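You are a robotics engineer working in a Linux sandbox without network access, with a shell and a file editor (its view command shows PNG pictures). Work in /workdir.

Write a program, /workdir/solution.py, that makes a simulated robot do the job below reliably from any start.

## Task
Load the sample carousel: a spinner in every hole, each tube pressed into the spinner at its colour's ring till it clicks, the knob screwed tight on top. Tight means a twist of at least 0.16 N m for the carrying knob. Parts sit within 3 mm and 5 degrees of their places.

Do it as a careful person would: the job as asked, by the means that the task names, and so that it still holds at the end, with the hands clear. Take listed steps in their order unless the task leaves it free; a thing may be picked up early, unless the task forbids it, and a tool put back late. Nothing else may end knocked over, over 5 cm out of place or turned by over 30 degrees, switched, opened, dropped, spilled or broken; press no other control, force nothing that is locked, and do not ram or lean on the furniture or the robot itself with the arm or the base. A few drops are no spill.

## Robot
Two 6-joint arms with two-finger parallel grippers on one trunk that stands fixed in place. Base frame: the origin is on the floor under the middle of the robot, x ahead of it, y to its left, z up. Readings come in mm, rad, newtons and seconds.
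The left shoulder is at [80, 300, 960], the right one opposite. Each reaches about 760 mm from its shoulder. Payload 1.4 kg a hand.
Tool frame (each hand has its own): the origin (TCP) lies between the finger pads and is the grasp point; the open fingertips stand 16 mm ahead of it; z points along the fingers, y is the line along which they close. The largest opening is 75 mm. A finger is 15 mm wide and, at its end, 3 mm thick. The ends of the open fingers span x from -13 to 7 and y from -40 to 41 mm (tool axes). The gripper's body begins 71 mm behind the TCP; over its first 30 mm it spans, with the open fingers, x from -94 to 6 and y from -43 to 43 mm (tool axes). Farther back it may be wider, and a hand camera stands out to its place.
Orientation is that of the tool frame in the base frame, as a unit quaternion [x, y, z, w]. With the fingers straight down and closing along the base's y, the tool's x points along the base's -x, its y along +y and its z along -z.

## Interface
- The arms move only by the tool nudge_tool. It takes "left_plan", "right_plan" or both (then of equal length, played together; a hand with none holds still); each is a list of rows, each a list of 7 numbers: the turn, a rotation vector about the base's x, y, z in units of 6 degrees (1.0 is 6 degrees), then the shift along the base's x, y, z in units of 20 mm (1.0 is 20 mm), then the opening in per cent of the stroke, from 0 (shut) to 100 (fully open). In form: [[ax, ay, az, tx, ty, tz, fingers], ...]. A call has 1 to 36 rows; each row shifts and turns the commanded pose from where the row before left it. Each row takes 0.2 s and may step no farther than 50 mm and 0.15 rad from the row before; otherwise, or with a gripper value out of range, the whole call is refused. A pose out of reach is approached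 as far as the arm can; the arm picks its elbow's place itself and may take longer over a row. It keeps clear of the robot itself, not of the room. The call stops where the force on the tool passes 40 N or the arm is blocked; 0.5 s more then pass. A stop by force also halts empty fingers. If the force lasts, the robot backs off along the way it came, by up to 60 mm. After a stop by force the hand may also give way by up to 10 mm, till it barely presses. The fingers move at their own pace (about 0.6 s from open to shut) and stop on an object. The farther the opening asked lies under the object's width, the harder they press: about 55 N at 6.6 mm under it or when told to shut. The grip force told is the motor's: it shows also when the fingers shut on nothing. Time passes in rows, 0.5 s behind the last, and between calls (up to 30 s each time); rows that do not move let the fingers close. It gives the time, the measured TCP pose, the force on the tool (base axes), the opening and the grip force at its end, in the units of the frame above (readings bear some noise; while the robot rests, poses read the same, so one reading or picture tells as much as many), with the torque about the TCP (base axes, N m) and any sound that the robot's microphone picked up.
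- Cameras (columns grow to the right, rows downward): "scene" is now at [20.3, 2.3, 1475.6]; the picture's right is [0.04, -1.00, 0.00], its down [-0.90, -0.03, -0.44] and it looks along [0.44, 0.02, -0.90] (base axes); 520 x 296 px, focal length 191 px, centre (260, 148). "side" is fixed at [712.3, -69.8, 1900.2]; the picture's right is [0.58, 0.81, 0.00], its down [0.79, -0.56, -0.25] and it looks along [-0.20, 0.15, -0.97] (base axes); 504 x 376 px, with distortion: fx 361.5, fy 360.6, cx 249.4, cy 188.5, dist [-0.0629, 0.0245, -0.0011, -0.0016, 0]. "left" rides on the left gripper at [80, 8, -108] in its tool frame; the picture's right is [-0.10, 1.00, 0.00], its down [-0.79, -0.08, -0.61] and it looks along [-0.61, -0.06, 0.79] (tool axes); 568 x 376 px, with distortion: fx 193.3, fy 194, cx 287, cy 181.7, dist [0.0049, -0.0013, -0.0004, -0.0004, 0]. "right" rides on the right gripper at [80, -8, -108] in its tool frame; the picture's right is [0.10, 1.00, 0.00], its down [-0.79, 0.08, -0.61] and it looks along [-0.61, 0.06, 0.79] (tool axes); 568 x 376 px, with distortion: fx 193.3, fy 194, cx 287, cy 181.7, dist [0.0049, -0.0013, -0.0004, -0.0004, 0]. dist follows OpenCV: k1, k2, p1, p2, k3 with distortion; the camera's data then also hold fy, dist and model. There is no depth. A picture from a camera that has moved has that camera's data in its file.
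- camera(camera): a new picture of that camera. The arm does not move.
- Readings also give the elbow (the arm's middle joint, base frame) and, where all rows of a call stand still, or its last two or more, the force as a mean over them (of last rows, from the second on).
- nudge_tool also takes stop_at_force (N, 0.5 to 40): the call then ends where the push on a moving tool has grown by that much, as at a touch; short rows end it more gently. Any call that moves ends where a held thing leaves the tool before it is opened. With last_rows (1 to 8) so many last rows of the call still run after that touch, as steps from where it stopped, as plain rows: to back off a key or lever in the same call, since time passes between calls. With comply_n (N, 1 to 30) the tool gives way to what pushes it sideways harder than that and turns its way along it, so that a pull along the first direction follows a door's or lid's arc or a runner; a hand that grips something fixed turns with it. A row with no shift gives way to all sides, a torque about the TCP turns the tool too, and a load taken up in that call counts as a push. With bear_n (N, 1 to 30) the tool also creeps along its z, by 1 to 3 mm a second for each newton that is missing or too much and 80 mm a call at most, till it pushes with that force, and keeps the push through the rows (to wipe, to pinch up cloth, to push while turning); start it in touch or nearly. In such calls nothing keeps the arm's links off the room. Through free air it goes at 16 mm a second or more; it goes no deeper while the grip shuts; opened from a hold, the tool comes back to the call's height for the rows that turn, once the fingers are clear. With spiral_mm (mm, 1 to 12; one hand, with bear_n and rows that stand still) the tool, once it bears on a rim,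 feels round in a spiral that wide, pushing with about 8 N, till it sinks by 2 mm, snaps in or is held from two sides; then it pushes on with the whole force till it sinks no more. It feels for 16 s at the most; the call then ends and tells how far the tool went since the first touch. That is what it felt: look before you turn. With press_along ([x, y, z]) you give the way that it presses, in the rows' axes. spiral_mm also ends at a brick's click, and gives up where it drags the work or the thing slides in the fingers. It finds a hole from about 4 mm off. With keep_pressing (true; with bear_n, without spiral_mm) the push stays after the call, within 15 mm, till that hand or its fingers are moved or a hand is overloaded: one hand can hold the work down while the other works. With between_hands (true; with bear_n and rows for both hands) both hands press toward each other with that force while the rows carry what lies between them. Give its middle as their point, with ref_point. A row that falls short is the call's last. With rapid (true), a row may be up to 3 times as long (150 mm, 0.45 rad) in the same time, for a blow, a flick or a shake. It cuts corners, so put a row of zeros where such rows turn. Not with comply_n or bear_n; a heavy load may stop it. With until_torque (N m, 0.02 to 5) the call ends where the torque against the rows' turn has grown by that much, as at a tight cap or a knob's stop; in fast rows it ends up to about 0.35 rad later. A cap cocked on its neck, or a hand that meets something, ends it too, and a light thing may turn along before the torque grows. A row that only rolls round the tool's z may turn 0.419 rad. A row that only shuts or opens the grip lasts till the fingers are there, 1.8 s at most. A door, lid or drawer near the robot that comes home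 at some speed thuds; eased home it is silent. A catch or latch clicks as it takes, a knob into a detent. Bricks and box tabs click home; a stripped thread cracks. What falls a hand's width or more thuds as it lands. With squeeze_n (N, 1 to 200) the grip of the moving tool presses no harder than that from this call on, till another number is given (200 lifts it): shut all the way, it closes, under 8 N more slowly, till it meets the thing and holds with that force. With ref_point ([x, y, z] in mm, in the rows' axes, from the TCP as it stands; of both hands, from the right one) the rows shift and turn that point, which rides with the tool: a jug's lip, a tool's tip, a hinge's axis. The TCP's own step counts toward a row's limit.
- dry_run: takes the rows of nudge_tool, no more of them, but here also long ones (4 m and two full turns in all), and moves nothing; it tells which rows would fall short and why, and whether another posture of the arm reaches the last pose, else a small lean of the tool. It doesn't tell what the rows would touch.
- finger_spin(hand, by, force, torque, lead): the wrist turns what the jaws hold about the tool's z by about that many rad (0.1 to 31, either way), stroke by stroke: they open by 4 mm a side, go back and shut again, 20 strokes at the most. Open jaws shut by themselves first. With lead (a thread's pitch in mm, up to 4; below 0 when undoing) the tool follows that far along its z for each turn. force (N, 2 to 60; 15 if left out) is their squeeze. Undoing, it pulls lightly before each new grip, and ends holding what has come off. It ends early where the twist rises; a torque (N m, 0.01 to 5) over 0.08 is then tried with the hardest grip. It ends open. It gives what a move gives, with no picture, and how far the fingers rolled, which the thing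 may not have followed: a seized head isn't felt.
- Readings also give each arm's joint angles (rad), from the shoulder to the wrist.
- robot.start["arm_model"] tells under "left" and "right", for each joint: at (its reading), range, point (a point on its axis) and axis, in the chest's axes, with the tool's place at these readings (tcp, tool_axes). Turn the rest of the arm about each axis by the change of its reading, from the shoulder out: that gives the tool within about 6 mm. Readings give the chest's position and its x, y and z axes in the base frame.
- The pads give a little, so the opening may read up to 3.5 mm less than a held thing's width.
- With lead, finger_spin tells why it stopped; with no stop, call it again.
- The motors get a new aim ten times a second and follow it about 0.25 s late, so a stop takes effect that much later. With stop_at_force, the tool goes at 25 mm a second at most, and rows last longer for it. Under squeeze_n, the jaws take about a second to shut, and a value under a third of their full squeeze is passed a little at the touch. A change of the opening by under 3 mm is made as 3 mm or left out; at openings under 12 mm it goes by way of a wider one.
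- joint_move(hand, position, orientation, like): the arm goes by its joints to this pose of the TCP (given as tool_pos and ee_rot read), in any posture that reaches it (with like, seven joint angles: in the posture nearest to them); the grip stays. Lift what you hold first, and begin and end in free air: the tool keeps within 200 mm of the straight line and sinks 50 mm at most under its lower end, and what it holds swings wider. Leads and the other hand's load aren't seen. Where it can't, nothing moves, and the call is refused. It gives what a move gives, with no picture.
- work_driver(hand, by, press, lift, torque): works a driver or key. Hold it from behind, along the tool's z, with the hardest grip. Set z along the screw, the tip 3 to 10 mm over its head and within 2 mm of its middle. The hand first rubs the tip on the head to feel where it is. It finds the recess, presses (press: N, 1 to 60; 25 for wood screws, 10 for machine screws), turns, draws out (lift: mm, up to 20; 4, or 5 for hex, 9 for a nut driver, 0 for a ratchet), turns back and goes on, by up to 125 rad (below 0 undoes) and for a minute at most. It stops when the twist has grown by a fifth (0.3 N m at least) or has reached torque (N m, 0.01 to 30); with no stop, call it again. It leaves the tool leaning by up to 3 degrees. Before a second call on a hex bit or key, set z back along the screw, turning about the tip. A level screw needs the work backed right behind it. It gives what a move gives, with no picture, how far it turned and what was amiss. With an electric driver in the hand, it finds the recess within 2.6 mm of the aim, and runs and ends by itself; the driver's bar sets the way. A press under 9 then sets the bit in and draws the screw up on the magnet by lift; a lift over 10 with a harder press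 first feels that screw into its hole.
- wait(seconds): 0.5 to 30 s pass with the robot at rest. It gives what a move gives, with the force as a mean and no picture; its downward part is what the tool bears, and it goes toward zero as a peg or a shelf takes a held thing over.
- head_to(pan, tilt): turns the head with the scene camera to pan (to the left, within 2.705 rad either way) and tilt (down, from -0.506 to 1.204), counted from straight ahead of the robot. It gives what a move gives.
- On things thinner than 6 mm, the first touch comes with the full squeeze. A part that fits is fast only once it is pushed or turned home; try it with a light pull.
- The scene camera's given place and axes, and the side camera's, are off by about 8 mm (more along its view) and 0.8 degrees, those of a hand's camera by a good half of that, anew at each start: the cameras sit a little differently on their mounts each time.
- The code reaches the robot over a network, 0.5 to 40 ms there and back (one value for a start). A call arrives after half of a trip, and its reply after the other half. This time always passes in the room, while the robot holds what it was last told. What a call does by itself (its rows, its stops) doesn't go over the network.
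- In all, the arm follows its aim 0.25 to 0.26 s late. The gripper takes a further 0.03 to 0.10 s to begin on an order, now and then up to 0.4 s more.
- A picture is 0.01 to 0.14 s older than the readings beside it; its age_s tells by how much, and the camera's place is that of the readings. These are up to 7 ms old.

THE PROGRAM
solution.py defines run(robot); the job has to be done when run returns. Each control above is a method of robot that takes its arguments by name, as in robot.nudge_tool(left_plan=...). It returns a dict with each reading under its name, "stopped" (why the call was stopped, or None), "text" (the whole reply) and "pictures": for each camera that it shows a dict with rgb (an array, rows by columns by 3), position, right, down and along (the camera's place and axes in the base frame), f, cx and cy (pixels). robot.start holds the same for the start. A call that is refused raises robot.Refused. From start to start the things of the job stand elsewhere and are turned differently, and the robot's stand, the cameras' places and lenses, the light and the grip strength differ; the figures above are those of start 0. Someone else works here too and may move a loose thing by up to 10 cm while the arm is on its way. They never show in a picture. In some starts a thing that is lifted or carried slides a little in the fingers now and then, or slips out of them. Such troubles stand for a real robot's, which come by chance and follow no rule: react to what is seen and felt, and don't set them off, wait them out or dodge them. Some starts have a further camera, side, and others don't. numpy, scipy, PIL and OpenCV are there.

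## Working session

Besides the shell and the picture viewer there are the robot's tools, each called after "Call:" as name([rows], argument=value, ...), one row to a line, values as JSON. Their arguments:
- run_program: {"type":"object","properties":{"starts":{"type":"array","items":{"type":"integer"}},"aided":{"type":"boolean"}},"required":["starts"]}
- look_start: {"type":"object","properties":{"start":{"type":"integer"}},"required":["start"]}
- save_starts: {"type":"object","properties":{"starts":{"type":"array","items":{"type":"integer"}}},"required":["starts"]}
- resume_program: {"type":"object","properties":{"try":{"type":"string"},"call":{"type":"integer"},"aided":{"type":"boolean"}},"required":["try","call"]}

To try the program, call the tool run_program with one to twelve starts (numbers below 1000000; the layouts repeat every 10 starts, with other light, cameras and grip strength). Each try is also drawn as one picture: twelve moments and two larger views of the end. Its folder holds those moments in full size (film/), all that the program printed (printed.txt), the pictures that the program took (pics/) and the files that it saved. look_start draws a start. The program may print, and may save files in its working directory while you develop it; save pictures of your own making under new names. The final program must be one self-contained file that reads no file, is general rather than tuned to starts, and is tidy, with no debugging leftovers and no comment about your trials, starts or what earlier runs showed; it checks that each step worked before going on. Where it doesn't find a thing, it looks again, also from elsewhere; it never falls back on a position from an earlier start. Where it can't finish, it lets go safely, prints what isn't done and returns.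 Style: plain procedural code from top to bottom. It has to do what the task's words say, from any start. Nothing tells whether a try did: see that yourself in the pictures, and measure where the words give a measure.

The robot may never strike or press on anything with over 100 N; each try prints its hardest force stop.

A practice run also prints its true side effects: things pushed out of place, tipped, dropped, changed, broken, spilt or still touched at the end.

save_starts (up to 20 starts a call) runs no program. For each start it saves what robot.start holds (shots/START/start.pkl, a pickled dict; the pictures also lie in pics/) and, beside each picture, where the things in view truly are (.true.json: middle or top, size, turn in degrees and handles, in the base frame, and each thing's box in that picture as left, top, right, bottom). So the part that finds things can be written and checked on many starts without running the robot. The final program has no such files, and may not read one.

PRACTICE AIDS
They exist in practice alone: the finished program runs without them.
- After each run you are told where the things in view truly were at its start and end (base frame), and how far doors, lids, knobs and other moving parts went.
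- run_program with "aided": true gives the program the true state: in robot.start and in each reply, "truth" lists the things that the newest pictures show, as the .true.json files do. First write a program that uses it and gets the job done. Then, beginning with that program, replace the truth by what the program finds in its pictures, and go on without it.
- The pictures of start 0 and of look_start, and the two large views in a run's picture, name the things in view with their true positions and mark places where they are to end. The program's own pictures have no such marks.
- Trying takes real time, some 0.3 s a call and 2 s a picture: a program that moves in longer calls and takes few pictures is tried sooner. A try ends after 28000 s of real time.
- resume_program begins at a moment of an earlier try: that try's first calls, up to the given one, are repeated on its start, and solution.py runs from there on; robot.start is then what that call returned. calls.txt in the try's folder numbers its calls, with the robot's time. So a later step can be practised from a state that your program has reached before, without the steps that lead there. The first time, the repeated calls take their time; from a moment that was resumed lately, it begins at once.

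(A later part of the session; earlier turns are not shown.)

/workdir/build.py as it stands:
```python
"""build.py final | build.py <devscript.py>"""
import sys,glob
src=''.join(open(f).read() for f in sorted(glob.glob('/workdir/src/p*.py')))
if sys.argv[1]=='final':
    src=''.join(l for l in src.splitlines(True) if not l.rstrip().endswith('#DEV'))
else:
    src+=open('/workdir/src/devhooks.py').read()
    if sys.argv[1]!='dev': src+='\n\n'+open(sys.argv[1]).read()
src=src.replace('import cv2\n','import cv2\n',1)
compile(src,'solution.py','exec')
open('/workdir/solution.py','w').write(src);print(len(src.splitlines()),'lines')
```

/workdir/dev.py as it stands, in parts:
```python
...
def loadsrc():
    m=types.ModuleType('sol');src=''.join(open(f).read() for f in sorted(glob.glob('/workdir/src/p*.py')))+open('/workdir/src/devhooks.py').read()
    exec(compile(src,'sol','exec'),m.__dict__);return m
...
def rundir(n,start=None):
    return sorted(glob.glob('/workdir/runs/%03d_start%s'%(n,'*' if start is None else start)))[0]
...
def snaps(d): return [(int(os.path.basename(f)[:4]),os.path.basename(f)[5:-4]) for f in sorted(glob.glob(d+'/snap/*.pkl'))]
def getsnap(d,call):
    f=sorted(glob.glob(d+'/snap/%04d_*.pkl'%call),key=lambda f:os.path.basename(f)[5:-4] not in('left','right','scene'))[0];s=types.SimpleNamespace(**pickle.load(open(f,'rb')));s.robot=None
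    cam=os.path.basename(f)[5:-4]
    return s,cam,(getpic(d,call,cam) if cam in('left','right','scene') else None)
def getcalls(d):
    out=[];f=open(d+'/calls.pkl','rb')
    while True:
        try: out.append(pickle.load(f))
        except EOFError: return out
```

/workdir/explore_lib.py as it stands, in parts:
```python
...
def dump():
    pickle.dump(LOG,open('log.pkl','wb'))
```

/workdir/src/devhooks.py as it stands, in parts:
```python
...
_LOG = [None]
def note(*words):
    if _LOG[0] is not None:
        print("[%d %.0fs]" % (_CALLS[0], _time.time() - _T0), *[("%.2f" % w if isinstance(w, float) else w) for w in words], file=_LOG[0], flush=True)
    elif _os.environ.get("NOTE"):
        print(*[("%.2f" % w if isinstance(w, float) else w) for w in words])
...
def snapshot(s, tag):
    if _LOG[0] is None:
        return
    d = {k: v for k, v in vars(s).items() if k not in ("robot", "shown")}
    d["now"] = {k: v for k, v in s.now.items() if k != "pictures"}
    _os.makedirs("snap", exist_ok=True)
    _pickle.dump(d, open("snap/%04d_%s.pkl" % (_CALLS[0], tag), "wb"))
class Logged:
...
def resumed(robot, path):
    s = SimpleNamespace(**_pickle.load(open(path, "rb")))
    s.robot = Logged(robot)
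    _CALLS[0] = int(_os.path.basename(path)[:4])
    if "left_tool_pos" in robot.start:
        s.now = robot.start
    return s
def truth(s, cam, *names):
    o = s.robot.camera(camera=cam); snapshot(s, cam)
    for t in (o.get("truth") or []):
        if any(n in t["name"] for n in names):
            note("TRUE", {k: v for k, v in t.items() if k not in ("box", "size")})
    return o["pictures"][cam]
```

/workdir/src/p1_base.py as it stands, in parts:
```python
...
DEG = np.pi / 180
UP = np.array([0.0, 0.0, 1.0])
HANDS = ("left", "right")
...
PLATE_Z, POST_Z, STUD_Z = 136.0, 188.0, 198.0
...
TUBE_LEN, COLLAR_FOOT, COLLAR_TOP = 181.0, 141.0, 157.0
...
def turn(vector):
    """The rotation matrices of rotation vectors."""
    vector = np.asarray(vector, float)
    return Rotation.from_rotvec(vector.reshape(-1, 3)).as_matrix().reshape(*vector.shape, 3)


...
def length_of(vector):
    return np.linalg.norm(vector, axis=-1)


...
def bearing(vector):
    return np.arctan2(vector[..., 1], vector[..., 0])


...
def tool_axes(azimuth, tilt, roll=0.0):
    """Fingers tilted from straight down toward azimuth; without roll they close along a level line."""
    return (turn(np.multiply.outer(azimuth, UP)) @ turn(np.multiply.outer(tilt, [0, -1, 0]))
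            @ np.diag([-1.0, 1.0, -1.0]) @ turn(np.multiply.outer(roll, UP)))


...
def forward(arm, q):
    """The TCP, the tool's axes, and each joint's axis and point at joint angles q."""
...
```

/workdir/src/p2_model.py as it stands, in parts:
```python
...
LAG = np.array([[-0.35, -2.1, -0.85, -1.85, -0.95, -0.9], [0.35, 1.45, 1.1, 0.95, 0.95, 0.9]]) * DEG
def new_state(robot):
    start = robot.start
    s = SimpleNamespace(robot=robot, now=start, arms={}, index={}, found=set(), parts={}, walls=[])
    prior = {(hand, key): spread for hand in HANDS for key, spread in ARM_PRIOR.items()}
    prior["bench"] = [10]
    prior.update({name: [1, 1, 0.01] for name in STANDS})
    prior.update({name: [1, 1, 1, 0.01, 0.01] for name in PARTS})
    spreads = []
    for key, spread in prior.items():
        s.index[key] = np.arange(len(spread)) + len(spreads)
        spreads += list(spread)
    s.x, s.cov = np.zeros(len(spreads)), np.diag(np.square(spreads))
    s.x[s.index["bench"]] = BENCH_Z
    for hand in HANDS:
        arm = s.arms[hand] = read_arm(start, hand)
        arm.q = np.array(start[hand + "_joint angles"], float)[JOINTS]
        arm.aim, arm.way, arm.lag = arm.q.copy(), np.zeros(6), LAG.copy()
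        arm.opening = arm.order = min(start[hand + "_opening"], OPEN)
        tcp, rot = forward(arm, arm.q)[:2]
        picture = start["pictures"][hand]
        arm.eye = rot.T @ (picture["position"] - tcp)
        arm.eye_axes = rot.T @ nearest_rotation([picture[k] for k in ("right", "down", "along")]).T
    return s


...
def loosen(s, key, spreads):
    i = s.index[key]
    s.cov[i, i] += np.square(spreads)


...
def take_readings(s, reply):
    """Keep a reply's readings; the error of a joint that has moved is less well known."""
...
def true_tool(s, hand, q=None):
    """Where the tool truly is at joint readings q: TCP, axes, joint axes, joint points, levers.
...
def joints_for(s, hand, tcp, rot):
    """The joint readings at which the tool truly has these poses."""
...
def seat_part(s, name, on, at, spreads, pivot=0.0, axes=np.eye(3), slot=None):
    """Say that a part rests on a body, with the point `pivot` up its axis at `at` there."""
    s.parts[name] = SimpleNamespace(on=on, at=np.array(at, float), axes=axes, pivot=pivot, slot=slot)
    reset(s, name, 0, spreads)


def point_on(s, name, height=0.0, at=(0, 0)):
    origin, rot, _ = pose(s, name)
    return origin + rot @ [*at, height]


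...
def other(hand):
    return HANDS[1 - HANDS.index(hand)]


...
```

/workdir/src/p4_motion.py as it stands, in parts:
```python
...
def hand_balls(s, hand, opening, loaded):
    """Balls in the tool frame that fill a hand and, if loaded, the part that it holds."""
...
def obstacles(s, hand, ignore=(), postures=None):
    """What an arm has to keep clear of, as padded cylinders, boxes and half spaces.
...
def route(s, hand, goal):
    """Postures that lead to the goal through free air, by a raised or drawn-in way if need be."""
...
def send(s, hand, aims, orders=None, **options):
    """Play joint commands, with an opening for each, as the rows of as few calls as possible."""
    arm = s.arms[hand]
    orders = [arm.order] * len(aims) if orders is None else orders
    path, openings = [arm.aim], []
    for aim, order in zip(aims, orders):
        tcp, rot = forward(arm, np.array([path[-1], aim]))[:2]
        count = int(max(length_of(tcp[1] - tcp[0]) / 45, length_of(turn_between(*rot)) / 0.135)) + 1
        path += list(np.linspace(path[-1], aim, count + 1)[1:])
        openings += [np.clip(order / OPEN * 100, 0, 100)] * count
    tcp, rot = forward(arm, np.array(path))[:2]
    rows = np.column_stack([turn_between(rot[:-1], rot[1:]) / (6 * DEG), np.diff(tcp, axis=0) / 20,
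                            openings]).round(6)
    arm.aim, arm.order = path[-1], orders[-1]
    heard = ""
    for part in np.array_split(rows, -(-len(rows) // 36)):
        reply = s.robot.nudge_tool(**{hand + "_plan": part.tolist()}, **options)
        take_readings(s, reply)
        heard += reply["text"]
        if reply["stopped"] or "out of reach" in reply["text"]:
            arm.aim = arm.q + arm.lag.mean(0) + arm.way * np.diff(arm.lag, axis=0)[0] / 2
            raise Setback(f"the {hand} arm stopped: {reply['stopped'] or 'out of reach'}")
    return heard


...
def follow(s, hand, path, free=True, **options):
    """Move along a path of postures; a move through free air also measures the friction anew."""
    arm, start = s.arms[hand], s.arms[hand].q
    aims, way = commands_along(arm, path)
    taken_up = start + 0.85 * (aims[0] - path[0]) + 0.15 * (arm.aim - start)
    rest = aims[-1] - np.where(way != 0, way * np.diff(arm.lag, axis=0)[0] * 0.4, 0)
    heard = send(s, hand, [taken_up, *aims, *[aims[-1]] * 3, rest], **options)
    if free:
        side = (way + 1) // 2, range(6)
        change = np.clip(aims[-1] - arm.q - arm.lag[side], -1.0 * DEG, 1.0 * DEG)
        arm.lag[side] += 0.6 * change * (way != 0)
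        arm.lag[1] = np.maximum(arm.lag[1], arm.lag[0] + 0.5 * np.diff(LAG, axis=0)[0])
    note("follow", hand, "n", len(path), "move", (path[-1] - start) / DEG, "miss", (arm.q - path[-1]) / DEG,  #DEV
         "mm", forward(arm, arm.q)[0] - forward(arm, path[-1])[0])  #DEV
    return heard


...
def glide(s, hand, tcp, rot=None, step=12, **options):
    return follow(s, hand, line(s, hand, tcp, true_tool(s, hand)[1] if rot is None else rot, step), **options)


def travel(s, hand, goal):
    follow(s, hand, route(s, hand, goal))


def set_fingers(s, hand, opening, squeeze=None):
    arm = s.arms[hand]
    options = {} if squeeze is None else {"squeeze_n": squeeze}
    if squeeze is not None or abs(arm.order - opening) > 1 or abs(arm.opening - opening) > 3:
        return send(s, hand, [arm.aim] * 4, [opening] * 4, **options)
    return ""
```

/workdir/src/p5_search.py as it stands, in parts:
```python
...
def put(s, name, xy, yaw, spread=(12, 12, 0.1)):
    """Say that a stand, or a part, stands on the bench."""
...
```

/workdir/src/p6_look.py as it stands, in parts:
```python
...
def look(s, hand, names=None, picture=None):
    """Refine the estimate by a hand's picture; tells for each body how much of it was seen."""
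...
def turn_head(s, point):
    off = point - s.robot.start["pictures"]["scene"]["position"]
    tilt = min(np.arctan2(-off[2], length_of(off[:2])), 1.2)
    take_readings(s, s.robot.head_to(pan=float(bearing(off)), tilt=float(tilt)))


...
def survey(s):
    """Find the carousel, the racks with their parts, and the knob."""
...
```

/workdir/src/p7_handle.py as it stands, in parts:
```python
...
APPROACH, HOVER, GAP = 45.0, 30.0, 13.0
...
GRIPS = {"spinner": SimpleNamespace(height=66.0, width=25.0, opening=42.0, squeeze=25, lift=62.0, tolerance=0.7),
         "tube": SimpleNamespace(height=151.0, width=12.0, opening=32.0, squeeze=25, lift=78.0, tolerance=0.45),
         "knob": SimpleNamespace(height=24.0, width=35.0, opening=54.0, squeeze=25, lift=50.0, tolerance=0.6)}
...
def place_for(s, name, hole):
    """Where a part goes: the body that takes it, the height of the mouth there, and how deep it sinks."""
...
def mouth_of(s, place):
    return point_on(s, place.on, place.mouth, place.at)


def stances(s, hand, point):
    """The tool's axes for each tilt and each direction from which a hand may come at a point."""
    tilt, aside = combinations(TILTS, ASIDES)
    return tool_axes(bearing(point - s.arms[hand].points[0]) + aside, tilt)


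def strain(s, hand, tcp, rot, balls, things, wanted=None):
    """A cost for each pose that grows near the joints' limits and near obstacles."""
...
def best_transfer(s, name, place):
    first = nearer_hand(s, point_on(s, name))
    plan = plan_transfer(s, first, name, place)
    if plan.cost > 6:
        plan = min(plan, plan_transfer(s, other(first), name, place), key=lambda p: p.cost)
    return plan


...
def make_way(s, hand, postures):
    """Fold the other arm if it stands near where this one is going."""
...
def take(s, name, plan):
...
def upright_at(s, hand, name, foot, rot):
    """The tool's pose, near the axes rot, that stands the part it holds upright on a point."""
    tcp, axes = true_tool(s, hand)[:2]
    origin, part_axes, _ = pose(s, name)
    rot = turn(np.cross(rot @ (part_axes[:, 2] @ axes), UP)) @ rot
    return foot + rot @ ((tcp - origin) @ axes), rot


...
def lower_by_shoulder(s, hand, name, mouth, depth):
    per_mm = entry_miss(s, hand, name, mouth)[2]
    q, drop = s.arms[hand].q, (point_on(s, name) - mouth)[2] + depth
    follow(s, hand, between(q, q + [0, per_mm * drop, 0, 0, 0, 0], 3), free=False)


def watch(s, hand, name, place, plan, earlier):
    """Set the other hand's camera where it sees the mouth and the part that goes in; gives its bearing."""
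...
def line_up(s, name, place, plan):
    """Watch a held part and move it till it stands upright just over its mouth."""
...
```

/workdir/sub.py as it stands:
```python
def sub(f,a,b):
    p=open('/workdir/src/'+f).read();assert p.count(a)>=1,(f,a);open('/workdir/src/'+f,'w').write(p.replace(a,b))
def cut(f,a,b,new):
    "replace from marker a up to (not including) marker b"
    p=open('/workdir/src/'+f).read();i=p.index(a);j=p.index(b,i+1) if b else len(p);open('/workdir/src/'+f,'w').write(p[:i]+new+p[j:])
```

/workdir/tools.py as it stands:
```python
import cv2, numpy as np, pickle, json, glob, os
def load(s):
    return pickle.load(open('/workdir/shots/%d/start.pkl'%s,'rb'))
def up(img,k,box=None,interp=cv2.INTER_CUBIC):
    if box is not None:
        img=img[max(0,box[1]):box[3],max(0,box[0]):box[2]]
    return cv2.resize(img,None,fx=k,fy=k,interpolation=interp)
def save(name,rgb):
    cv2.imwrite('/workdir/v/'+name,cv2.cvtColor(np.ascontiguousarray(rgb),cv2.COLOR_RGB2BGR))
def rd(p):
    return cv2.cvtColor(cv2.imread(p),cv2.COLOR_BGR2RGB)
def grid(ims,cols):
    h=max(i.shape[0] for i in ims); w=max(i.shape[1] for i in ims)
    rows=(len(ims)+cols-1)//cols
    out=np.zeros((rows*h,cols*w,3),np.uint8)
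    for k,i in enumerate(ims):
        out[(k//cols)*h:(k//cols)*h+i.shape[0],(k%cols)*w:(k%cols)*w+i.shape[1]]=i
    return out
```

```bash
cd /workdir; cut -c1-250 runs/011_start0/log.txt
```

```text
[166 334s] view left az -60.00 dist 225 dip 22.00 aside 0.55 hidden 0.00
[167 338s] follow left n 8 move [-19.67  13.15 -23.13  -1.51 -17.36 -10.03] miss [-0.21 -0.43  0.16 -0.49 -0.06 -0.05] mm [0.98 2.04 4.81]
[168 339s] look left carousel:0.76/87 S7:0.71/73 S8:0.73/66
[170 352s] follow right n 36 move [  41.16   69.6  -120.72   49.52   30.29   10.82] miss [ 0.04 -1.59  1.15 -0.48  0.02 -0.22] mm [-2.7  -1.4  11.25]
[171 353s] look right greenT:0.65/20 glass:1.00/64
[172 354s] look left carousel:0.74/89 S7:0.62/73 S8:0.60/65 glass:1.00/112
[172 354s] line up: miss [-1.57 -1.46] gap 42.62 lean 0.56 in hand [2.01 0.08 0.53 0.09 1.14]
[173 357s] follow right n 3 move [ -0.32  -5.23  16.88 -12.07  -0.24   0.51] miss [ 0.04  0.82 -0.49  0.44  0.01  0.  ] mm [ 0.8   0.94 -7.18]
[174 359s] look left carousel:0.72/88 S7:0.66/73 S8:0.62/65 glass:1.00/120
[174 359s] line up: miss [-4.32 -2.43] gap 5.67 lean 2.00 in hand [2.13 0.08 0.65 0.01 2.19]
[175 361s] follow right n 1 move [-0.05 -1.94  3.55 -3.6  -0.07  0.06] miss [ 0.05  0.33  0.64 -0.07  0.19  0.23] mm [-0.2   0.11 -8.81]
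[176 362s] look left carousel:0.77/88 S7:0.67/73 S8:0.54/65 glass:1.00/120
[176 362s] line up: miss [-3.54 -1.09] gap 4.18 lean 1.27 in hand [ 2.25  0.08  0.69 -0.    2.55]
[177 365s] follow right n 1 move [-0.05 -0.74  0.4  -0.92 -0.19 -0.18] miss [ 0.05  0.16  0.11  0.01  0.08 -0.11] mm [-0.03  0.3  -2.85]
[177 365s] steer miss [-0.99 -0.82] gap 10.24
[178 370s] steer miss [-1.17 -1.42] gap 9.82
[179 375s] steer miss [-0.2 -0.1] gap 11.17
[180 376s] look left carousel:0.75/88 S7:0.63/73 S8:0.52/65 glass:1.00/120
[180 376s] line up: miss [-0.5  -0.33] gap 11.00 lean 0.19 in hand [ 2.16  0.08  0.69 -0.    2.61]
[180 377s] view left az -10.00 dist 320 dip 22.00 aside 0.55 hidden 0.00
[181 385s] follow left n 19 move [ 20.78 -20.88  19.38  26.14  51.59  50.25] miss [ 0.31  0.2  -0.13 -0.02  0.14 -0.05] mm [-0.19 -2.24 -0.49]
[182 386s] look left carousel:0.96/229 S1:0.73/44 S2:0.88/42 S3:0.89/37 S4:0.61/64 S6:0.83/64 S8:0.72/50 Srack:0.00/15 glass:1.00/136
[182 386s] line up: miss [-0.24 -1.57] gap 11.54 lean 0.80 in hand [ 2.25  0.18  0.72 -0.38  2.74]
[182 386s] steer miss [-0.24 -1.57] gap 11.54
[183 390s] steer miss [-0.62 -0.34] gap 12.23
[184 396s] steer miss [0.48 0.33] gap 12.70
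[185 399s] steer miss [-0.51 -0.27] gap 10.59
[187 405s] look left carousel:0.93/225 S1:0.68/44 S2:0.84/38 S3:0.80/35 S4:0.58/64 S6:0.77/62 S8:0.68/50 Srack:0.08/13 glass:1.00/120
[187 405s] line up: miss [-1.67 -2.16] gap 9.10 lean 0.99 in hand [ 2.4   0.21  0.72 -0.46  2.77]
[187 405s] steer miss [-1.67 -2.16] gap 9.10
[188 409s] steer miss [0.49 0.35] gap 15.75
[189 414s] steer miss [0.71 0.49] gap 15.99
[190 418s] steer miss [-2.45 -0.48] gap 9.47
[192 424s] look left carousel:0.95/222 S1:0.78/40 S2:0.86/37 S3:0.85/33 S4:0.64/64 S6:0.79/61 S8:0.69/49 Srack:0.10/10 glass:1.00/136
[192 424s] line up: miss [ 0.21 -1.66] gap 12.54 lean 0.92 in hand [ 2.37  0.22  0.72 -0.56  2.91]
[192 424s] steer miss [ 0.21 -1.66] gap 12.54
[193 428s] steer miss [-0.3  -0.28] gap 12.77
[194 429s] look left carousel:0.95/222 S1:0.93/40 S2:0.84/37 S3:0.85/33 S4:0.63/63 S6:0.84/61 S8:0.73/49 Srack:0.10/10 glass:1.00/128
[194 429s] line up: miss [-0.35 -0.35] gap 12.75 lean 0.85 in hand [ 2.36  0.22  0.72 -0.57  2.93]
[194 429s] lined est [ 0.33  0.06 12.75] F [-3.3, -2.5, -1.6] T [-0.01, -0.04, -0.01] 10.40
[195 430s] TRUE {'name': 'green-capped tube', 'centre': [649.0, 49.0, 998.0], 'yaw': 25.0, 'tilt': 1, 'foot_top_z': [907.0, 1088.0]}
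[196 434s] follow right n 7 move [0.  2.3 0.  0.  0.  0. ] miss [ 0.  -0.3  0.   0.   0.   0. ] mm [-0.36 -0.22  3.47]
[196 434s] shoulder est [-1.12 -0.81 -8.81] F [-2.5, -0.9, -0.8] T [0.04, 0.02, -0.01] 10.40
[197 435s] TRUE {'name': 'green-capped tube', 'centre': [651.0, 49.0, 976.0], 'yaw': 22.0, 'tilt': 2, 'foot_top_z': [885.0, 1066.0]}
[198 442s] follow right n 6 move [ -0.22  -2.94  11.49 -10.61   0.5    0.84] miss [ 0.1   0.14 -0.09  0.01 -0.21 -0.27] mm [-0.57  1.6  -0.91]
[198 442s] glide 30 est [ -0.27   1.29 -30.39] F [2.5, 1.7, 0.0] T [-0.01, 0.0, 0.0] 10.40
[199 444s] TRUE {'name': 'green-capped tube', 'centre': [649.0, 48.0, 953.0], 'yaw': 21.0, 'tilt': 0, 'foot_top_z': [862.0, 1043.0]}
[200 449s] follow right n 8 move [-0.09  0.87  5.45 -6.15  0.21  0.2 ] miss [ 0.09 -0.18 -0.35  0.01 -0.1  -0.08] mm [-0.03  1.55  4.89]
[200 449s] glide 60 est [  1.1    2.12 -54.99] F [-2.4, -0.2, -0.1] T [-0.03, 0.03, -0.02] 10.40
[201 450s] TRUE {'name': 'green-capped tube', 'centre': [650.0, 48.0, 928.0], 'yaw': 21.0, 'tilt': 0, 'foot_top_z': [837.0, 1018.0]}
[202 456s] follow right n 9 move [-0.09  1.82  4.38 -5.66  0.09  0.05] miss [ 0.09 -0.1  -0.08 -0.41  0.02 -0.05] mm [0.34 1.36 3.36]
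[202 456s] glide 90 est [  1.65   2.   -86.59] F [-0.5, -0.2, -0.3] T [0.02, 0.0, 0.0] 10.40
[203 457s] TRUE {'name': 'green-capped tube', 'centre': [650.0, 47.0, 897.0], 'yaw': 21.0, 'tilt': 1, 'foot_top_z': [807.0, 988.0]}
[204 459s] released est [  2.06   2.24 -85.88] F [-0.6, 0.1, -1.3] T [-0.05, 0.05, 0.03] 30.40
[205 460s] TRUE {'name': 'green-capped tube', 'centre': [650.0, 47.0, 848.0], 'yaw': 11.0, 'tilt': 0, 'foot_top_z': [757.0, 938.0]}
[206 462s] waited est [  2.06   2.24 -85.88] F [-0.2, -0.4, -0.5] T [0.0, 0.01, 0.03] 30.40
[207 463s] TRUE {'name': 'green-capped tube', 'centre': [650.0, 47.0, 848.0], 'yaw': 11.0, 'tilt': 0, 'foot_top_z': [757.0, 938.0]}
[208 464s] TRUE {'name': 'green-capped tube', 'centre': [650.0, 47.0, 848.0], 'yaw': 11.0, 'tilt': 0, 'foot_top_z': [757.0, 938.0]}
```

```bash
cd /workdir; cat > t8.py <<'EOF'
from dev import *
C=getcalls(rundir(11,0));prev=None
for n,name,kw,o in C:
    if 'right_joint angles' in o:
        q=np.degrees(np.array(o['right_joint angles'])[[0,1,3,4,5,6]])
        if 'right_plan' in kw and prev is not None: print(n,len(kw['right_plan']),(q-prev).round(2),o['right_tool_pos'],o['right_ft_force'])
        prev=q
print(C[-8][3]['text'])
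EOF
python t8.py
```

```text
169 21 [ 17.59  25.73 -68.47  41.94  12.83   4.7 ] [579.8, -188.9, 1157.3] [-3.3, -1.0, -3.2]
170 20 [ 23.61  42.28 -51.11   7.1   17.48   5.9 ] [647.7, 51.1, 1094.7] [-4.8, -2.9, -2.2]
173 8 [ -0.29  -4.41  16.39 -11.63  -0.23   0.52] [650.1, 50.0, 1057.9] [3.6, 2.4, 1.2]
175 6 [ 0.   -1.6   4.18 -3.67  0.11  0.29] [649.4, 49.6, 1056.9] [2.1, 1.4, 0.2]
177 6 [ 0.   -0.57  0.52 -0.92 -0.11 -0.29] [649.8, 49.1, 1062.6] [1.4, 0.8, 0.1]
178 15 [0.   0.   0.   0.11 0.11 0.  ] [649.6, 48.9, 1062.4] [1.7, 1.6, -0.1]
179 15 [ 0.    0.    0.   -0.34 -0.17  0.  ] [649.8, 49.8, 1064.3] [2.9, 2.7, 0.6]
183 15 [ 0.    0.   -0.11  0.   -0.34  0.  ] [649.7, 50.0, 1065.0] [-2.2, -1.6, -2.4]
184 15 [ 0.    0.    0.17 -0.4   0.    0.  ] [649.9, 50.4, 1065.4] [-2.2, -1.5, -0.9]
185 15 [ 0.   -0.06  0.34  0.    0.    0.  ] [649.4, 50.2, 1063.3] [-1.2, -0.6, -1.7]
186 15 [-0.11  0.   -0.11  0.57  0.    0.  ] [648.8, 49.6, 1062.1] [0.5, 1.2, 0.4]
188 15 [ 0.    0.   -0.8  -0.11 -0.29  0.  ] [649.5, 50.5, 1068.8] [-0.8, -0.6, 0.1]
189 15 [ 0.    0.    0.   -0.06  0.    0.  ] [649.4, 50.8, 1069.3] [2.9, 1.8, 1.2]
190 15 [ 0.11  0.    0.8   0.17 -0.11  0.  ] [648.1, 50.3, 1062.8] [0.9, 1.3, -0.5]
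191 15 [-0.11 -0.11  0.   -0.52  0.4   0.  ] [649.6, 49.8, 1064.8] [0.7, 0.0, 0.3]
193 15 [ 0.11  0.    0.   -0.06 -0.29  0.  ] [648.7, 51.5, 1065.6] [-3.3, -2.5, -1.6]
196 12 [0.   2.01 0.   0.   0.   0.  ] [651.7, 52.6, 1043.2] [-2.5, -0.9, -0.8]
198 11 [ -0.11  -2.81  11.4  -10.6    0.29   0.57] [649.1, 49.0, 1020.9] [2.5, 1.7, 0.0]
200 13 [ 0.    0.69  5.1  -6.13  0.11  0.11] [649.3, 48.9, 995.0] [-2.4, -0.2, -0.1]
202 14 [ 0.    1.72  4.3  -6.07  0.11  0.  ] [649.4, 48.6, 964.5] [-0.5, -0.2, -0.3]
204 4 [ 0.    0.   -0.11  0.    0.    0.  ] [649.5, 48.5, 964.6] [-0.6, 0.1, -1.3]
taken
```

```bash
cd /workdir; cat >> src/p7_handle.py <<'EOF'


# ---------------------------------------------------------------- pressing a tube home

STIFFNESS = np.array([80.0, 80.0, 80.0, 10.0, 10.0, 10.0])
# Where a tube that stands in its spinner can be gripped: the height, the width there, and a cost.
PRESS_GRIPS = ((152.0, 12.0, 0.0), (177.0, 8.0, 0.7))


def plan_press(s, name):
    """The best hand, grip and stance for pushing a tube down."""
    plans = []
    for hand in HANDS:
        things, balls = obstacles(s, hand, [name], postures=[]), hand_balls(s, hand, 26, False)
        above = point_on(s, name, TUBE_LEN + 30)
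        rot = stances(s, hand, above)
        over = strain(s, hand, above, rot, balls, things)
        for height, width, cost in PRESS_GRIPS:
            total = cost + 0.5 * over + strain(s, hand, point_on(s, name, height - 3), rot, balls, things, np.isfinite(over))
            total += 0.5 * (np.arccos(-rot[:, 2, 2]) - 40 * DEG) ** 2
            plans.append(SimpleNamespace(hand=hand, cost=total.min(), rot=rot[total.argmin()], height=height, width=width))
    return min(plans, key=lambda plan: plan.cost)


def push_aim(s, hand, q, force):
    """The joint command that makes the soft arm, held at the posture q, push straight down."""
    arm = s.arms[hand]
    tcp, _, axes, points = forward(arm, q)
    torque = np.cross(axes, points - tcp)[:, 2] / 1000
    friction = np.clip(torque / 0.05, -1, 1) * np.diff(arm.lag, axis=0)[0] / 2
    return q + arm.lag.mean(0) + friction * min(force / 3, 1) + force * torque / STIFFNESS
EOF
cat > x5.py <<'EOF'
def run(robot):
    s = resumed(robot, "/workdir/runs/011_start0/snap/0208_released.pkl")
    name, place, plan = "green tube", s.place, s.plan
    hand, watcher = plan.hand, other(plan.hand); arm = s.arms[hand]
    try:
        seat_part(s, name, place.on, [*place.at, place.mouth], [0.3, 0.3, 1, 0.01, 0.01], pivot=place.depth, slot=place.hole)
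        glide(s, hand, true_tool(s, hand)[0] + 20 * UP)
        look(s, watcher)
        p = plan_press(s, name)
        note("PRESS", p.hand, p.cost, p.height, np.arccos(-p.rot[2, 2]) / DEG)
        hand = p.hand; watcher = other(hand); arm = s.arms[hand]
        goal = joints_for(s, hand, point_on(s, name, TUBE_LEN + 30), p.rot)
        make_way(s, hand, [goal]); set_fingers(s, hand, 26)
        travel(s, hand, goal); look(s, hand)
        for k in range(3):
            glide(s, hand, point_on(s, name, p.height), p.rot, step=6); look(s, hand)
            miss = point_on(s, name, p.height) - true_tool(s, hand)[0]
            note("miss", miss @ p.rot)
            if length_of(miss) < 2: break
        set_fingers(s, hand, 0, 30)
        note("gripped", arm.opening)
        snapshot(s, "gripped")
        q = arm.q.copy(); t0 = true_tool(s, hand)[0]
        for f in (0, 3, 6, 9, 12, 15, 18, 21, 24):
            heard = send(s, hand, list(np.linspace(arm.aim, push_aim(s, hand, q, f), 3)[1:]) + [push_aim(s, hand, q, f)] * 3)
            note("push", f, true_tool(s, hand)[0] - t0, (arm.q - q) / DEG, "F", s.now[hand + "_ft_force"], "T", s.now[hand + "_wrist_torque"], arm.opening)
            truth(s, hand, "green", "sample")
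            if "click" in heard: break
        send(s, hand, list(np.linspace(arm.aim, push_aim(s, hand, q, 0), 6)[1:]) + [push_aim(s, hand, q, 0)] * 3)
        note("eased", true_tool(s, hand)[0] - t0, (arm.q - q) / DEG, "F", s.now[hand + "_ft_force"])
        set_fingers(s, hand, 26)
        glide(s, hand, point_on(s, name, TUBE_LEN + 30), p.rot); truth(s, hand, "green", "sample")
        snapshot(s, "pressed")
    except Setback as e:
        print("SETBACK", e); note(_tb.format_exc())
EOF
ls runs/011_start0/snap | tail -3; python build.py x5.py
```

```text
0207_left.pkl
0208_released.pkl
0208_right.pkl
1643 lines
```

Call:
resume_program(try="011_start0", call=208, aided=true)

```text
start 0: the program ran to its end; ended at 408 s after 20 calls; force stops 0; side effects: run tube green is still touched; picture: runs/012_start0/film.png
truly, at the start (base frame, mm): sample carousel middle [583.0, 21.0, 839.0], turned -91.0 degrees; carousel spinner middle [498.0, 190.0, 783.0], turned 16.0 degrees; carousel spinner middle [484.0, 238.0, 783.0], turned 41.0 degrees; carousel spinner middle [470.0, 286.0, 783.0], turned 66.0 degrees; carousel spinner middle [457.0, 334.0, 783.0], turned 91.0 degrees; carousel spinner middle [549.0, 204.0, 783.0], turned 116.0 degrees; carousel spinner middle [536.0, 252.0, 783.0], turned 141.0 degrees; carousel spinner middle [522.0, 300.0, 783.0], turned 166.0 degrees; carousel spinner middle [509.0, 349.0, 783.0], turned -169.0 degrees; red-capped tube middle [479.0, -233.0, 836.0], turned 17.0 degrees; blue-capped tube middle [414.0, -200.0, 836.0], turned 17.0 degrees; yellow-capped tube middle [451.0, -137.0, 836.0], turned 17.0 degrees; green-capped tube middle [441.0, -296.0, 836.0], turned 17.0 degrees; white-capped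 tube middle [400.0, -153.0, 836.0], turned 17.0 degrees; purple-capped tube middle [464.0, -185.0, 836.0], turned 17.0 degrees; orange-capped tube middle [427.0, -248.0, 836.0], turned 17.0 degrees
truly, at the end (base frame, mm): sample carousel middle [583.0, 21.0, 839.0], turned -91.0 degrees; carousel spinner middle [498.0, 190.0, 783.0], turned 16.0 degrees; carousel spinner middle [556.0, 88.0, 861.0], turned 47.0 degrees; carousel spinner middle [649.0, -8.0, 861.0], turned 26.0 degrees; carousel spinner middle [650.0, 48.0, 861.0], turned 19.0 degrees; carousel spinner middle [550.0, 204.0, 783.0], turned 116.0 degrees; carousel spinner middle [536.0, 252.0, 783.0], turned 141.0 degrees; carousel spinner middle [522.0, 300.0, 783.0], turned 166.0 degrees; carousel spinner middle [516.0, 49.0, 861.0], turned 148.0 degrees; red-capped tube middle [479.0, -233.0, 836.0], turned 17.0 degrees; blue-capped tube middle [414.0, -200.0, 836.0], turned 17.0 degrees; yellow-capped tube middle [451.0, -137.0, 836.0], turned 17.0 degrees; green-capped tube middle [650.0, 48.0, 846.0], turned 17.0 degrees; white-capped tube middle [400.0, -153.0, 836.0], turned 17.0 degrees; purple-capped tube middle [464.0, -185.0, 836.0], turned 17.0 degrees; orange-capped tube middle [427.0, -248.0, 836.0], turned 17.0 degrees
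SETBACK the left arm stopped: stopped in row 5 (left hand): the arm was blocked; the commanded pose is now the measured one
```

```bash
cd /workdir; cut -c1-230 runs/012_start0/log.txt
```

```text
[209 122s] follow right n 2 move [ 0.01 -1.31 -2.57  4.03 -0.05 -0.  ] miss [-0.12  0.4  -0.81  0.26 -0.07 -0.11] mm [ 2.25 -0.22  1.  ]
[210 123s] look left carousel:0.86/220 greenT:0.94/32 S1:0.82/39 S2:0.75/36 S3:0.79/33 S4:0.53/60 S6:0.77/61 S8:0.80/40 Srack:0.10/10
[210 123s] PRESS left 0.72 177.00 51.00
[211 131s] follow right n 27 move [-31.   -88.41  57.18  69.84  -1.79   0.11] miss [-0.17 -1.78  0.4   0.11 -0.27  0.29] mm [-3.59  0.45  2.71]
[213 137s] follow left n 13 move [ -7.44  35.84 -39.98 -12.06 -35.47 -40.07] miss [ 0.27 -0.43  0.56 -0.43  0.41  0.47] mm [-1.1  -1.97  1.84]
[214 139s] look left carousel:0.76/168 greenT:0.73/59 S7:0.71/35 S8:0.64/88
[215 141s] follow left n 6 move [-0.34 -0.09  7.95 -7.69 -0.35 -0.5 ] miss [-0.    0.09  2.25 -1.13 -0.17 -0.19] mm [ -3.68   1.28 -14.08]
[216 143s] look left carousel:0.70/246 greenT:0.75/65 S6:0.40/191 S7:0.60/45 S8:0.78/99
[216 143s] miss [-13.1   -0.29  -6.17]
[217 145s] follow left n 3 move [ 0.07 -0.29 -1.99  1.06  0.14  0.21] miss [ 0.15  0.18 -0.42 -0.08 -0.03  0.19] mm [ 0.62 -2.42  1.34]
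[218 146s] look left carousel:0.62/253 greenT:0.75/68 S6:0.18/57 S7:0.57/47 S8:0.80/100
[218 146s] miss [ 1.21  0.09 -0.69]
[219 149s] gripped 6.80
[220 153s] push 0 [-0.3   0.19 -0.77] [ 0.    0.    0.11  0.    0.   -0.11] F [1.2, -0.5, 0.1] T [-0.04, -0.02, 0.01] 6.80
[221 154s] TRUE {'name': 'sample carousel', 'centre': [583.0, 21.0, 839.0], 'yaw': -91.0, 'tilt': 0, 'foot_top_z': [740.0, 938.0]}
[221 154s] TRUE {'name': 'green-capped tube', 'centre': [650.0, 48.0, 848.0], 'yaw': 17.0, 'tilt': 0, 'foot_top_z': [757.0, 938.0]}
[222 158s] push 3 [-0.93  0.79 -4.12] [-0.11  0.23  0.23  0.11 -0.11  0.  ] F [0.6, -0.6, 4.7] T [0.0, 0.0, 0.01] 6.80
[223 159s] TRUE {'name': 'sample carousel', 'centre': [583.0, 21.0, 839.0], 'yaw': -91.0, 'tilt': 0, 'foot_top_z': [740.0, 938.0]}
[223 159s] TRUE {'name': 'green-capped tube', 'centre': [650.0, 48.0, 848.0], 'yaw': 17.0, 'tilt': 0, 'foot_top_z': [757.0, 938.0]}
[224 162s] push 6 [-1.43  0.64 -4.99] [-0.11  0.29  0.23  0.23 -0.23  0.  ] F [0.2, 0.4, 8.2] T [0.0, 0.01, 0.01] 6.80
[225 164s] TRUE {'name': 'sample carousel', 'centre': [583.0, 21.0, 839.0], 'yaw': -91.0, 'tilt': 0, 'foot_top_z': [740.0, 938.0]}
[225 164s] TRUE {'name': 'green-capped tube', 'centre': [650.0, 48.0, 848.0], 'yaw': 17.0, 'tilt': 0, 'foot_top_z': [757.0, 938.0]}
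[226 167s] TEXT nudge_tool None ['heard: snap']
[226 167s] push 9 [-1.57  0.7  -7.96] [-0.11  0.4   0.63 -0.17 -0.23  0.  ] F [1.3, -1.5, 12.7] T [0.08, 0.13, 0.03] 6.80
[227 168s] TRUE {'name': 'sample carousel', 'centre': [583.0, 21.0, 839.0], 'yaw': -91.0, 'tilt': 0, 'foot_top_z': [740.0, 938.0]}
[227 168s] TRUE {'name': 'green-capped tube', 'centre': [650.0, 48.0, 846.0], 'yaw': 17.0, 'tilt': 0, 'foot_top_z': [756.0, 937.0]}
[228 173s] TEXT nudge_tool stopped in row 5 (left hand): the arm was blocked; the commanded pose is now the measured one ['stops so far: 1', 'stopped in row 5 (left hand): the arm was blocked; the commanded pose is now the measure
[228 173s] Traceback (most recent call last):
  File "solution.py", line 1633, in run
    heard = send(s, hand, list(np.linspace(arm.aim, push_aim(s, hand, q, f), 3)[1:]) + [push_aim(s, hand, q, f)] * 3)
  File "solution.py", line 921, in send
    raise Setback(f"the {hand} arm stopped: {reply['stopped'] or 'out of reach'}")
<run_path>.Setback: the left arm stopped: stopped in row 5 (left hand): the arm was blocked; the commanded pose is now the measured one
```

```bash
cd /workdir; cat > t8.py <<'EOF'
from dev import *
C=getcalls(rundir(12,0));tot=np.zeros(6)
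for n,name,kw,o in C:
    if n>=220 and 'left_plan' in kw:
        r=np.array(kw['left_plan'])[:,:6]*[6,6,6,20,20,20];tot+=r.sum(0)
        print(n,len(r),tot.round(1),np.linalg.norm(tot[3:]).round(1),o['clock'],o['left_tool_pos'],o['left_ft_force'])
print(C[-1][3]['text'])
EOF
python t8.py
```

```text
220 5 [-0.   0.2 -0.1  1.  -0.2 -4.1] 4.2 401.4 [649.8, 44.4, 942.2] [1.2, -0.5, 0.1]
222 5 [  3.6   8.5  -0.2 -19.4   8.6 -62. ] 65.6 402.9 [649.0, 44.7, 938.9] [0.6, -0.6, 4.7]
224 5 [  5.6  13.1  -0.2 -34.1  14.9 -87.9] 95.5 404.5 [648.7, 45.2, 937.5] [0.2, 0.4, 8.2]
226 5 [   7.6   17.7   -0.2  -50.    21.8 -112.2] 124.7 406.0 [648.5, 45.0, 934.9] [1.3, -1.5, 12.7]
228 5 [   9.6   22.4   -0.2  -67.    29.2 -134.7] 153.3 408.1 [649.9, 44.3, 939.5] [-1.0, -0.2, 2.3]
clock: 408.1
left_tool_pos: [649.9, 44.3, 939.5]
left_ee_rot: [0.182, 0.878, -0.078, 0.436]
left_ft_force: [-1.0, -0.2, 2.3]
left_mean force: [1.05, -0.51, 14.76]
left_wrist_torque: [0.03, 0.09, 0.0]
left_opening: 6.8
left_grip_force: 41.7
left_joint angles: [0.415, 0.897, 0.0, 0.929, 0.396, 1.597, -0.007]
left_elbow: [267.0, 208.0, 1125.0]
right_tool_pos: [250.4, -299.4, 1035.8]
right_ee_rot: [0.003, 0.945, 0.003, 0.328]
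right_ft_force: [-0.2, -0.2, 1.0]
right_mean force: [-0.47, -0.02, -0.28]
right_wrist_torque: [0.01, -0.02, -0.02]
right_opening: 30.4
right_grip_force: 0.1
right_joint angles: [-0.002, -0.737, 0.0, 2.157, 1.052, 1.567, 0.005]
right_elbow: [-97.0, -300.0, 1155.9]
left joints allow a turn about the tool's z of: [2.094, -2.094]
chest position: [-0.1, -0.2, 959.9]
chest axes: [[1.0, 0.0, 0.0001], [0.0, 1.0, 0.0], [-0.0001, 0.0, 1.0]]
head pan, tilt: [0.033, 0.955]
stops so far: 1
stopped in row 5 (left hand): the arm was blocked; the commanded pose is now the measured one
```

```bash
cd /workdir; cat > t9.py <<'EOF'
from dev import *
import matplotlib; matplotlib.use('Agg'); import matplotlib.pyplot as plt
EOF
python t9.py 2>&1 | tail -1; cat > t9.py <<'EOF'
from dev import *
import re
M=loadsrc()
for n,st in ((8,9),(9,0),(11,0),(12,0)):
    d=rundir(n,st)
    c,t=snaps(d)[-1]; s=getsnap(d,c)[0]
    for h in M.HANDS: print(n,h,np.degrees(s.arms[h].lag).round(2).tolist())
    for h in M.HANDS:
        rows=[]
        for l in open(d+'/log.txt'):
            if 'follow '+h in l:
                v=[np.array(x.split(),float) for x in re.findall(r'\[([-\d\. e]+)\]',l)]
                rows.append(np.r_[v[0],v[1]])
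        if len(rows)<10: continue
        R=np.array(rows)
        for lo,hi in ((0.3,2),(2,8),(8,25),(25,200)):
            out=[]
            for j in range(6):
                k=(abs(R[:,j])>lo)&(abs(R[:,j])<=hi); e=R[k,6+j]*np.sign(R[k,j])
                out.append('%5.2f±%.2f(%d)'%(e.mean(),e.std(),k.sum()) if k.sum()>2 else '-')
            print('  ',h,lo,hi,*out)
EOF
python t9.py
```

```text
ModuleNotFoundError: No module named 'matplotlib'
8 left [[-0.82, -1.05, -0.69, -1.92, -1.19, -1.41], [0.26, 0.72, 1.55, 1.09, 0.85, 0.59]]
8 right [[-0.61, -1.44, -1.68, -1.49, -1.27, -0.91], [0.46, 2.17, 1.02, 1.36, 1.28, 0.81]]
   left 0.3 2 -0.03±0.16(8)  0.09±0.49(24)  0.08±0.30(7) -0.04±0.24(25) -0.09±0.20(17) -0.05±0.14(16)
   left 2 8  0.11±0.15(5) -0.14±0.42(23) -0.19±0.47(30) -0.03±0.33(13)  0.10±0.22(7) -0.04±0.14(8)
   left 8 25 - -0.05±0.40(26) -0.12±0.31(20)  0.10±0.31(35)  0.04±0.25(7)  0.23±0.16(4)
   left 25 200 -0.07±0.27(26) -0.24±0.70(11)  0.03±0.28(12) -0.00±0.26(17) -0.05±0.35(11) -0.14±0.37(12)
   right 0.3 2 -  0.36±0.50(4) - -0.04±0.21(3) -  0.10±0.35(4)
   right 2 8 -0.04±0.22(5) -0.26±0.51(4) - -0.09±0.41(3) -0.03±0.25(4)  0.01±0.20(6)
   right 8 25  0.20±0.13(3) -0.43±1.11(3) -0.06±0.41(4) -0.22±0.32(6) -0.05±0.17(4) -0.20±0.03(4)
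   right 25 200 -0.14±0.55(6)  0.08±0.63(5) -0.24±0.45(7) - -0.31±0.07(3) -
9 left [[-0.08, -1.55, -1.95, -1.28, -0.69, -0.8], [0.62, 1.86, 0.33, 2.04, 1.02, 1.44]]
9 right [[-0.36, -1.78, -0.65, -0.76, -0.71, -0.81], [0.36, 1.17, 0.63, 1.17, 0.91, 0.62]]
   left 0.3 2  0.01±0.15(8) -0.22±0.20(15)  0.08±0.36(6)  0.04±0.29(12)  0.01±0.18(12)  0.00±0.20(12)
   left 2 8 -0.11±0.14(5) -0.15±0.29(6)  0.21±0.63(13)  0.15±0.36(9) -0.12±0.16(5) -0.18±0.17(4)
   left 8 25  0.03±0.11(9) -0.07±0.34(17)  0.08±0.30(11) -0.06±0.39(17) -0.06±0.34(5) -0.23±0.24(6)
   left 25 200  0.15±0.10(4) -0.15±0.71(8) -0.31±0.40(12) -0.22±0.38(8)  0.00±0.05(7) -0.18±0.22(7)
   right 0.3 2 - - - -  0.24±0.31(3)  0.25±0.19(5)
   right 2 8 -0.01±0.17(3) - -  0.19±0.67(4)  0.16±0.02(3) -
   right 8 25 -0.03±0.12(5)  0.13±0.64(7) -0.05±0.43(4)  0.06±0.23(7) -0.13±0.10(6)  0.04±0.15(5)
   right 25 200 -0.03±0.05(4)  0.03±0.34(6)  0.08±0.47(9) -0.08±0.45(4) - -
11 left [[-0.1, -1.55, -2.15, -1.04, -0.72, -0.68], [0.55, 1.91, 0.36, 1.97, 0.94, 1.15]]
11 right [[-0.38, -2.4, -1.85, -1.33, -0.76, -0.74], [0.36, 1.46, 0.85, 1.69, 0.91, 0.61]]
12 left [[-0.26, -1.65, -2.24, -0.18, -0.86, -0.85], [0.45, 2.11, -0.24, 2.02, 0.96, 1.03]]
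12 right [[-0.27, -2.04, -1.36, -1.33, -0.56, -0.74], [0.36, 1.46, 0.61, 1.47, 0.91, 0.42]]
```

```bash
cd /workdir; cat > ed.py <<'EOF'
from sub import *
sub('p2_model.py','''found=set(), parts={}, walls=[])''','''found=set(), parts={}, walls=[],
                        head=np.array(start["pictures"]["scene"]["position"], float))''')
sub('p6_look.py','''off = point - s.robot.start["pictures"]["scene"]["position"]''','''off = point - s.head''')
sub('p2_model.py','''        arm.aim, arm.way, arm.lag = arm.q.copy(), np.zeros(6), LAG.copy()''','''        arm.aim, arm.aim_known, arm.way, arm.lag = arm.q.copy(), False, np.zeros(6), LAG.copy()''')
sub('p4_motion.py','''            arm.aim = arm.q + arm.lag.mean(0) + arm.way * np.diff(arm.lag, axis=0)[0] / 2
''','''            arm.aim, arm.aim_known = arm.q.copy(), False
''')
sub('p4_motion.py','''def travel(s, hand, goal):
    follow(s, hand, route(s, hand, goal))
''','''def travel(s, hand, goal):
    """Go to a posture through free air; a command that a stop has shifted is first set anew."""
    arm = s.arms[hand]
    if not arm.aim_known:
        aim = np.clip(arm.q + arm.lag.mean(0), arm.low + 0.02, arm.high - 0.02)
        tcp, rot = forward(arm, aim)[:2]
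        take_readings(s, s.robot.joint_move(hand=hand, position=tcp.tolist(), like=np.insert(aim, 2, 0).tolist(),
                                            orientation=Rotation.from_matrix(rot).as_quat().tolist()))
        arm.aim, arm.aim_known = aim, True
    follow(s, hand, route(s, hand, goal))
''')
sub('p4_motion.py','''    if free:
        side''','''    if free and arm.aim_known:
        friction_note(s, hand, start, path, aims, way)  #DEV
        side''')
EOF
python ed.py; cat >> src/devhooks.py <<'EOF'
def friction_note(s, hand, start, path, aims, way):
    if _LOG[0] is not None:
        with open("friction.pkl", "ab") as f:
            _pickle.dump(dict(hand=hand, start=start, path=np.array(path), aim=aims[-1], way=way, q=s.arms[hand].q, lever=true_tool(s, hand)[4]), f)
EOF
cat > src/p8_knob.py <<'EOF'


# ---------------------------------------------------------------- screwing the knob on

def widest_stroke(s, hand, tilts):
    """The tilt, and the first and last bearing, of the longest clockwise turn a hand can give the knob."""
    things = obstacles(s, hand, ["knob"], postures=[])
    balls = hand_balls(s, hand, GRIPS["knob"].opening, False)
    post = point_on(s, "carousel", POST_Z)
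    bearings = bearing(post - s.arms[hand].points[0]) + np.arange(66, -67, -3) * DEG
    strokes = []
    for tilt in tilts:
        rot = tool_axes(bearings, np.full(len(bearings), tilt))
        free = sum(strain(s, hand, post + rise * UP, rot, balls, things) for rise in (20, 45)) < 1.3
        ends = np.diff(np.r_[0, free, 0]).nonzero()[0].reshape(-1, 2) - [0, 1]
        strokes += [SimpleNamespace(hand=hand, tilt=tilt, first=bearings[a], last=bearings[b],
                                    merit=bearings[a] - bearings[b] - 0.6 * tilt) for a, b in ends]
    return max(strokes, key=lambda stroke: stroke.merit, default=None)


def twist(s, hand, angle, step, free=False):
    """Turn the tool about the upright line through the stud."""
    tcp, rot = true_tool(s, hand)[:2]
    stud = point_on(s, "carousel", STUD_Z)
    turns = turn(np.outer(np.linspace(0, angle, int(abs(angle) / step) + 2)[1:], UP))
    return follow(s, hand, joints_for(s, hand, stud + turns @ (tcp - stud), turns @ rot), free)
EOF
cat > x6.py <<'EOF'
def run(robot):
    s = new_state(Logged(robot))
    try:
        survey(s)
        snapshot(s, "surveyed")
        name = "knob"; place = place_for(s, name, None)
        plan = best_transfer(s, name, place)
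        hand, watcher = plan.hand, other(plan.hand); arm = s.arms[hand]
        first = widest_stroke(s, hand, [plan.tilt])
        note("PLAN", plan.hand, plan.cost, "tilt", plan.tilt / DEG, "depth", plan.depth, first)
        plan.put = tool_axes(first.first - 6 * DEG, plan.tilt)
        take(s, name, plan)
        over = lambda rise: upright_at(s, hand, name, mouth_of(s, place) + rise * UP, plan.put)
        side = watch(s, hand, name, place, plan, [bearing(plan.put[:, 2])]); look(s, watcher)
        travel(s, hand, joints_for(s, hand, *over(HOVER)))
        loosen(s, name, [1, 0.1, 1, 0.003, 0.04])
        line_up(s, name, place, plan)
        s.plan, s.place, s.first = plan, place, first
        snapshot(s, "lined")
        def tell(t):
            look(s, watcher)
            note(t, "est", point_on(s, name) - mouth_of(s, place), "F", s.now[hand + "_ft_force"], "T", s.now[hand + "_wrist_torque"], arm.opening)
        lower_by_shoulder(s, hand, name, mouth_of(s, place), 14); tell("lowered")
        snapshot(s, "lowered")
        twist(s, hand, first.last - bearing(true_tool(s, hand)[1][:, 2]), 4 * DEG); tell("twisted")
        snapshot(s, "twisted")
        set_fingers(s, hand, 54)
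        seat_part(s, name, "carousel", [0, 0, STUD_Z - 3], [0.5, 0.5, 3, 0.03, 0.03])
        tell("released"); look(s, hand)
        note("knob", s.x[s.index[name]] / [1, 1, 1, DEG, DEG])
        snapshot(s, "released")
    except Setback as e:
        print("SETBACK", e); note(_tb.format_exc())
EOF
python build.py x6.py
```

```text
1681 lines
```

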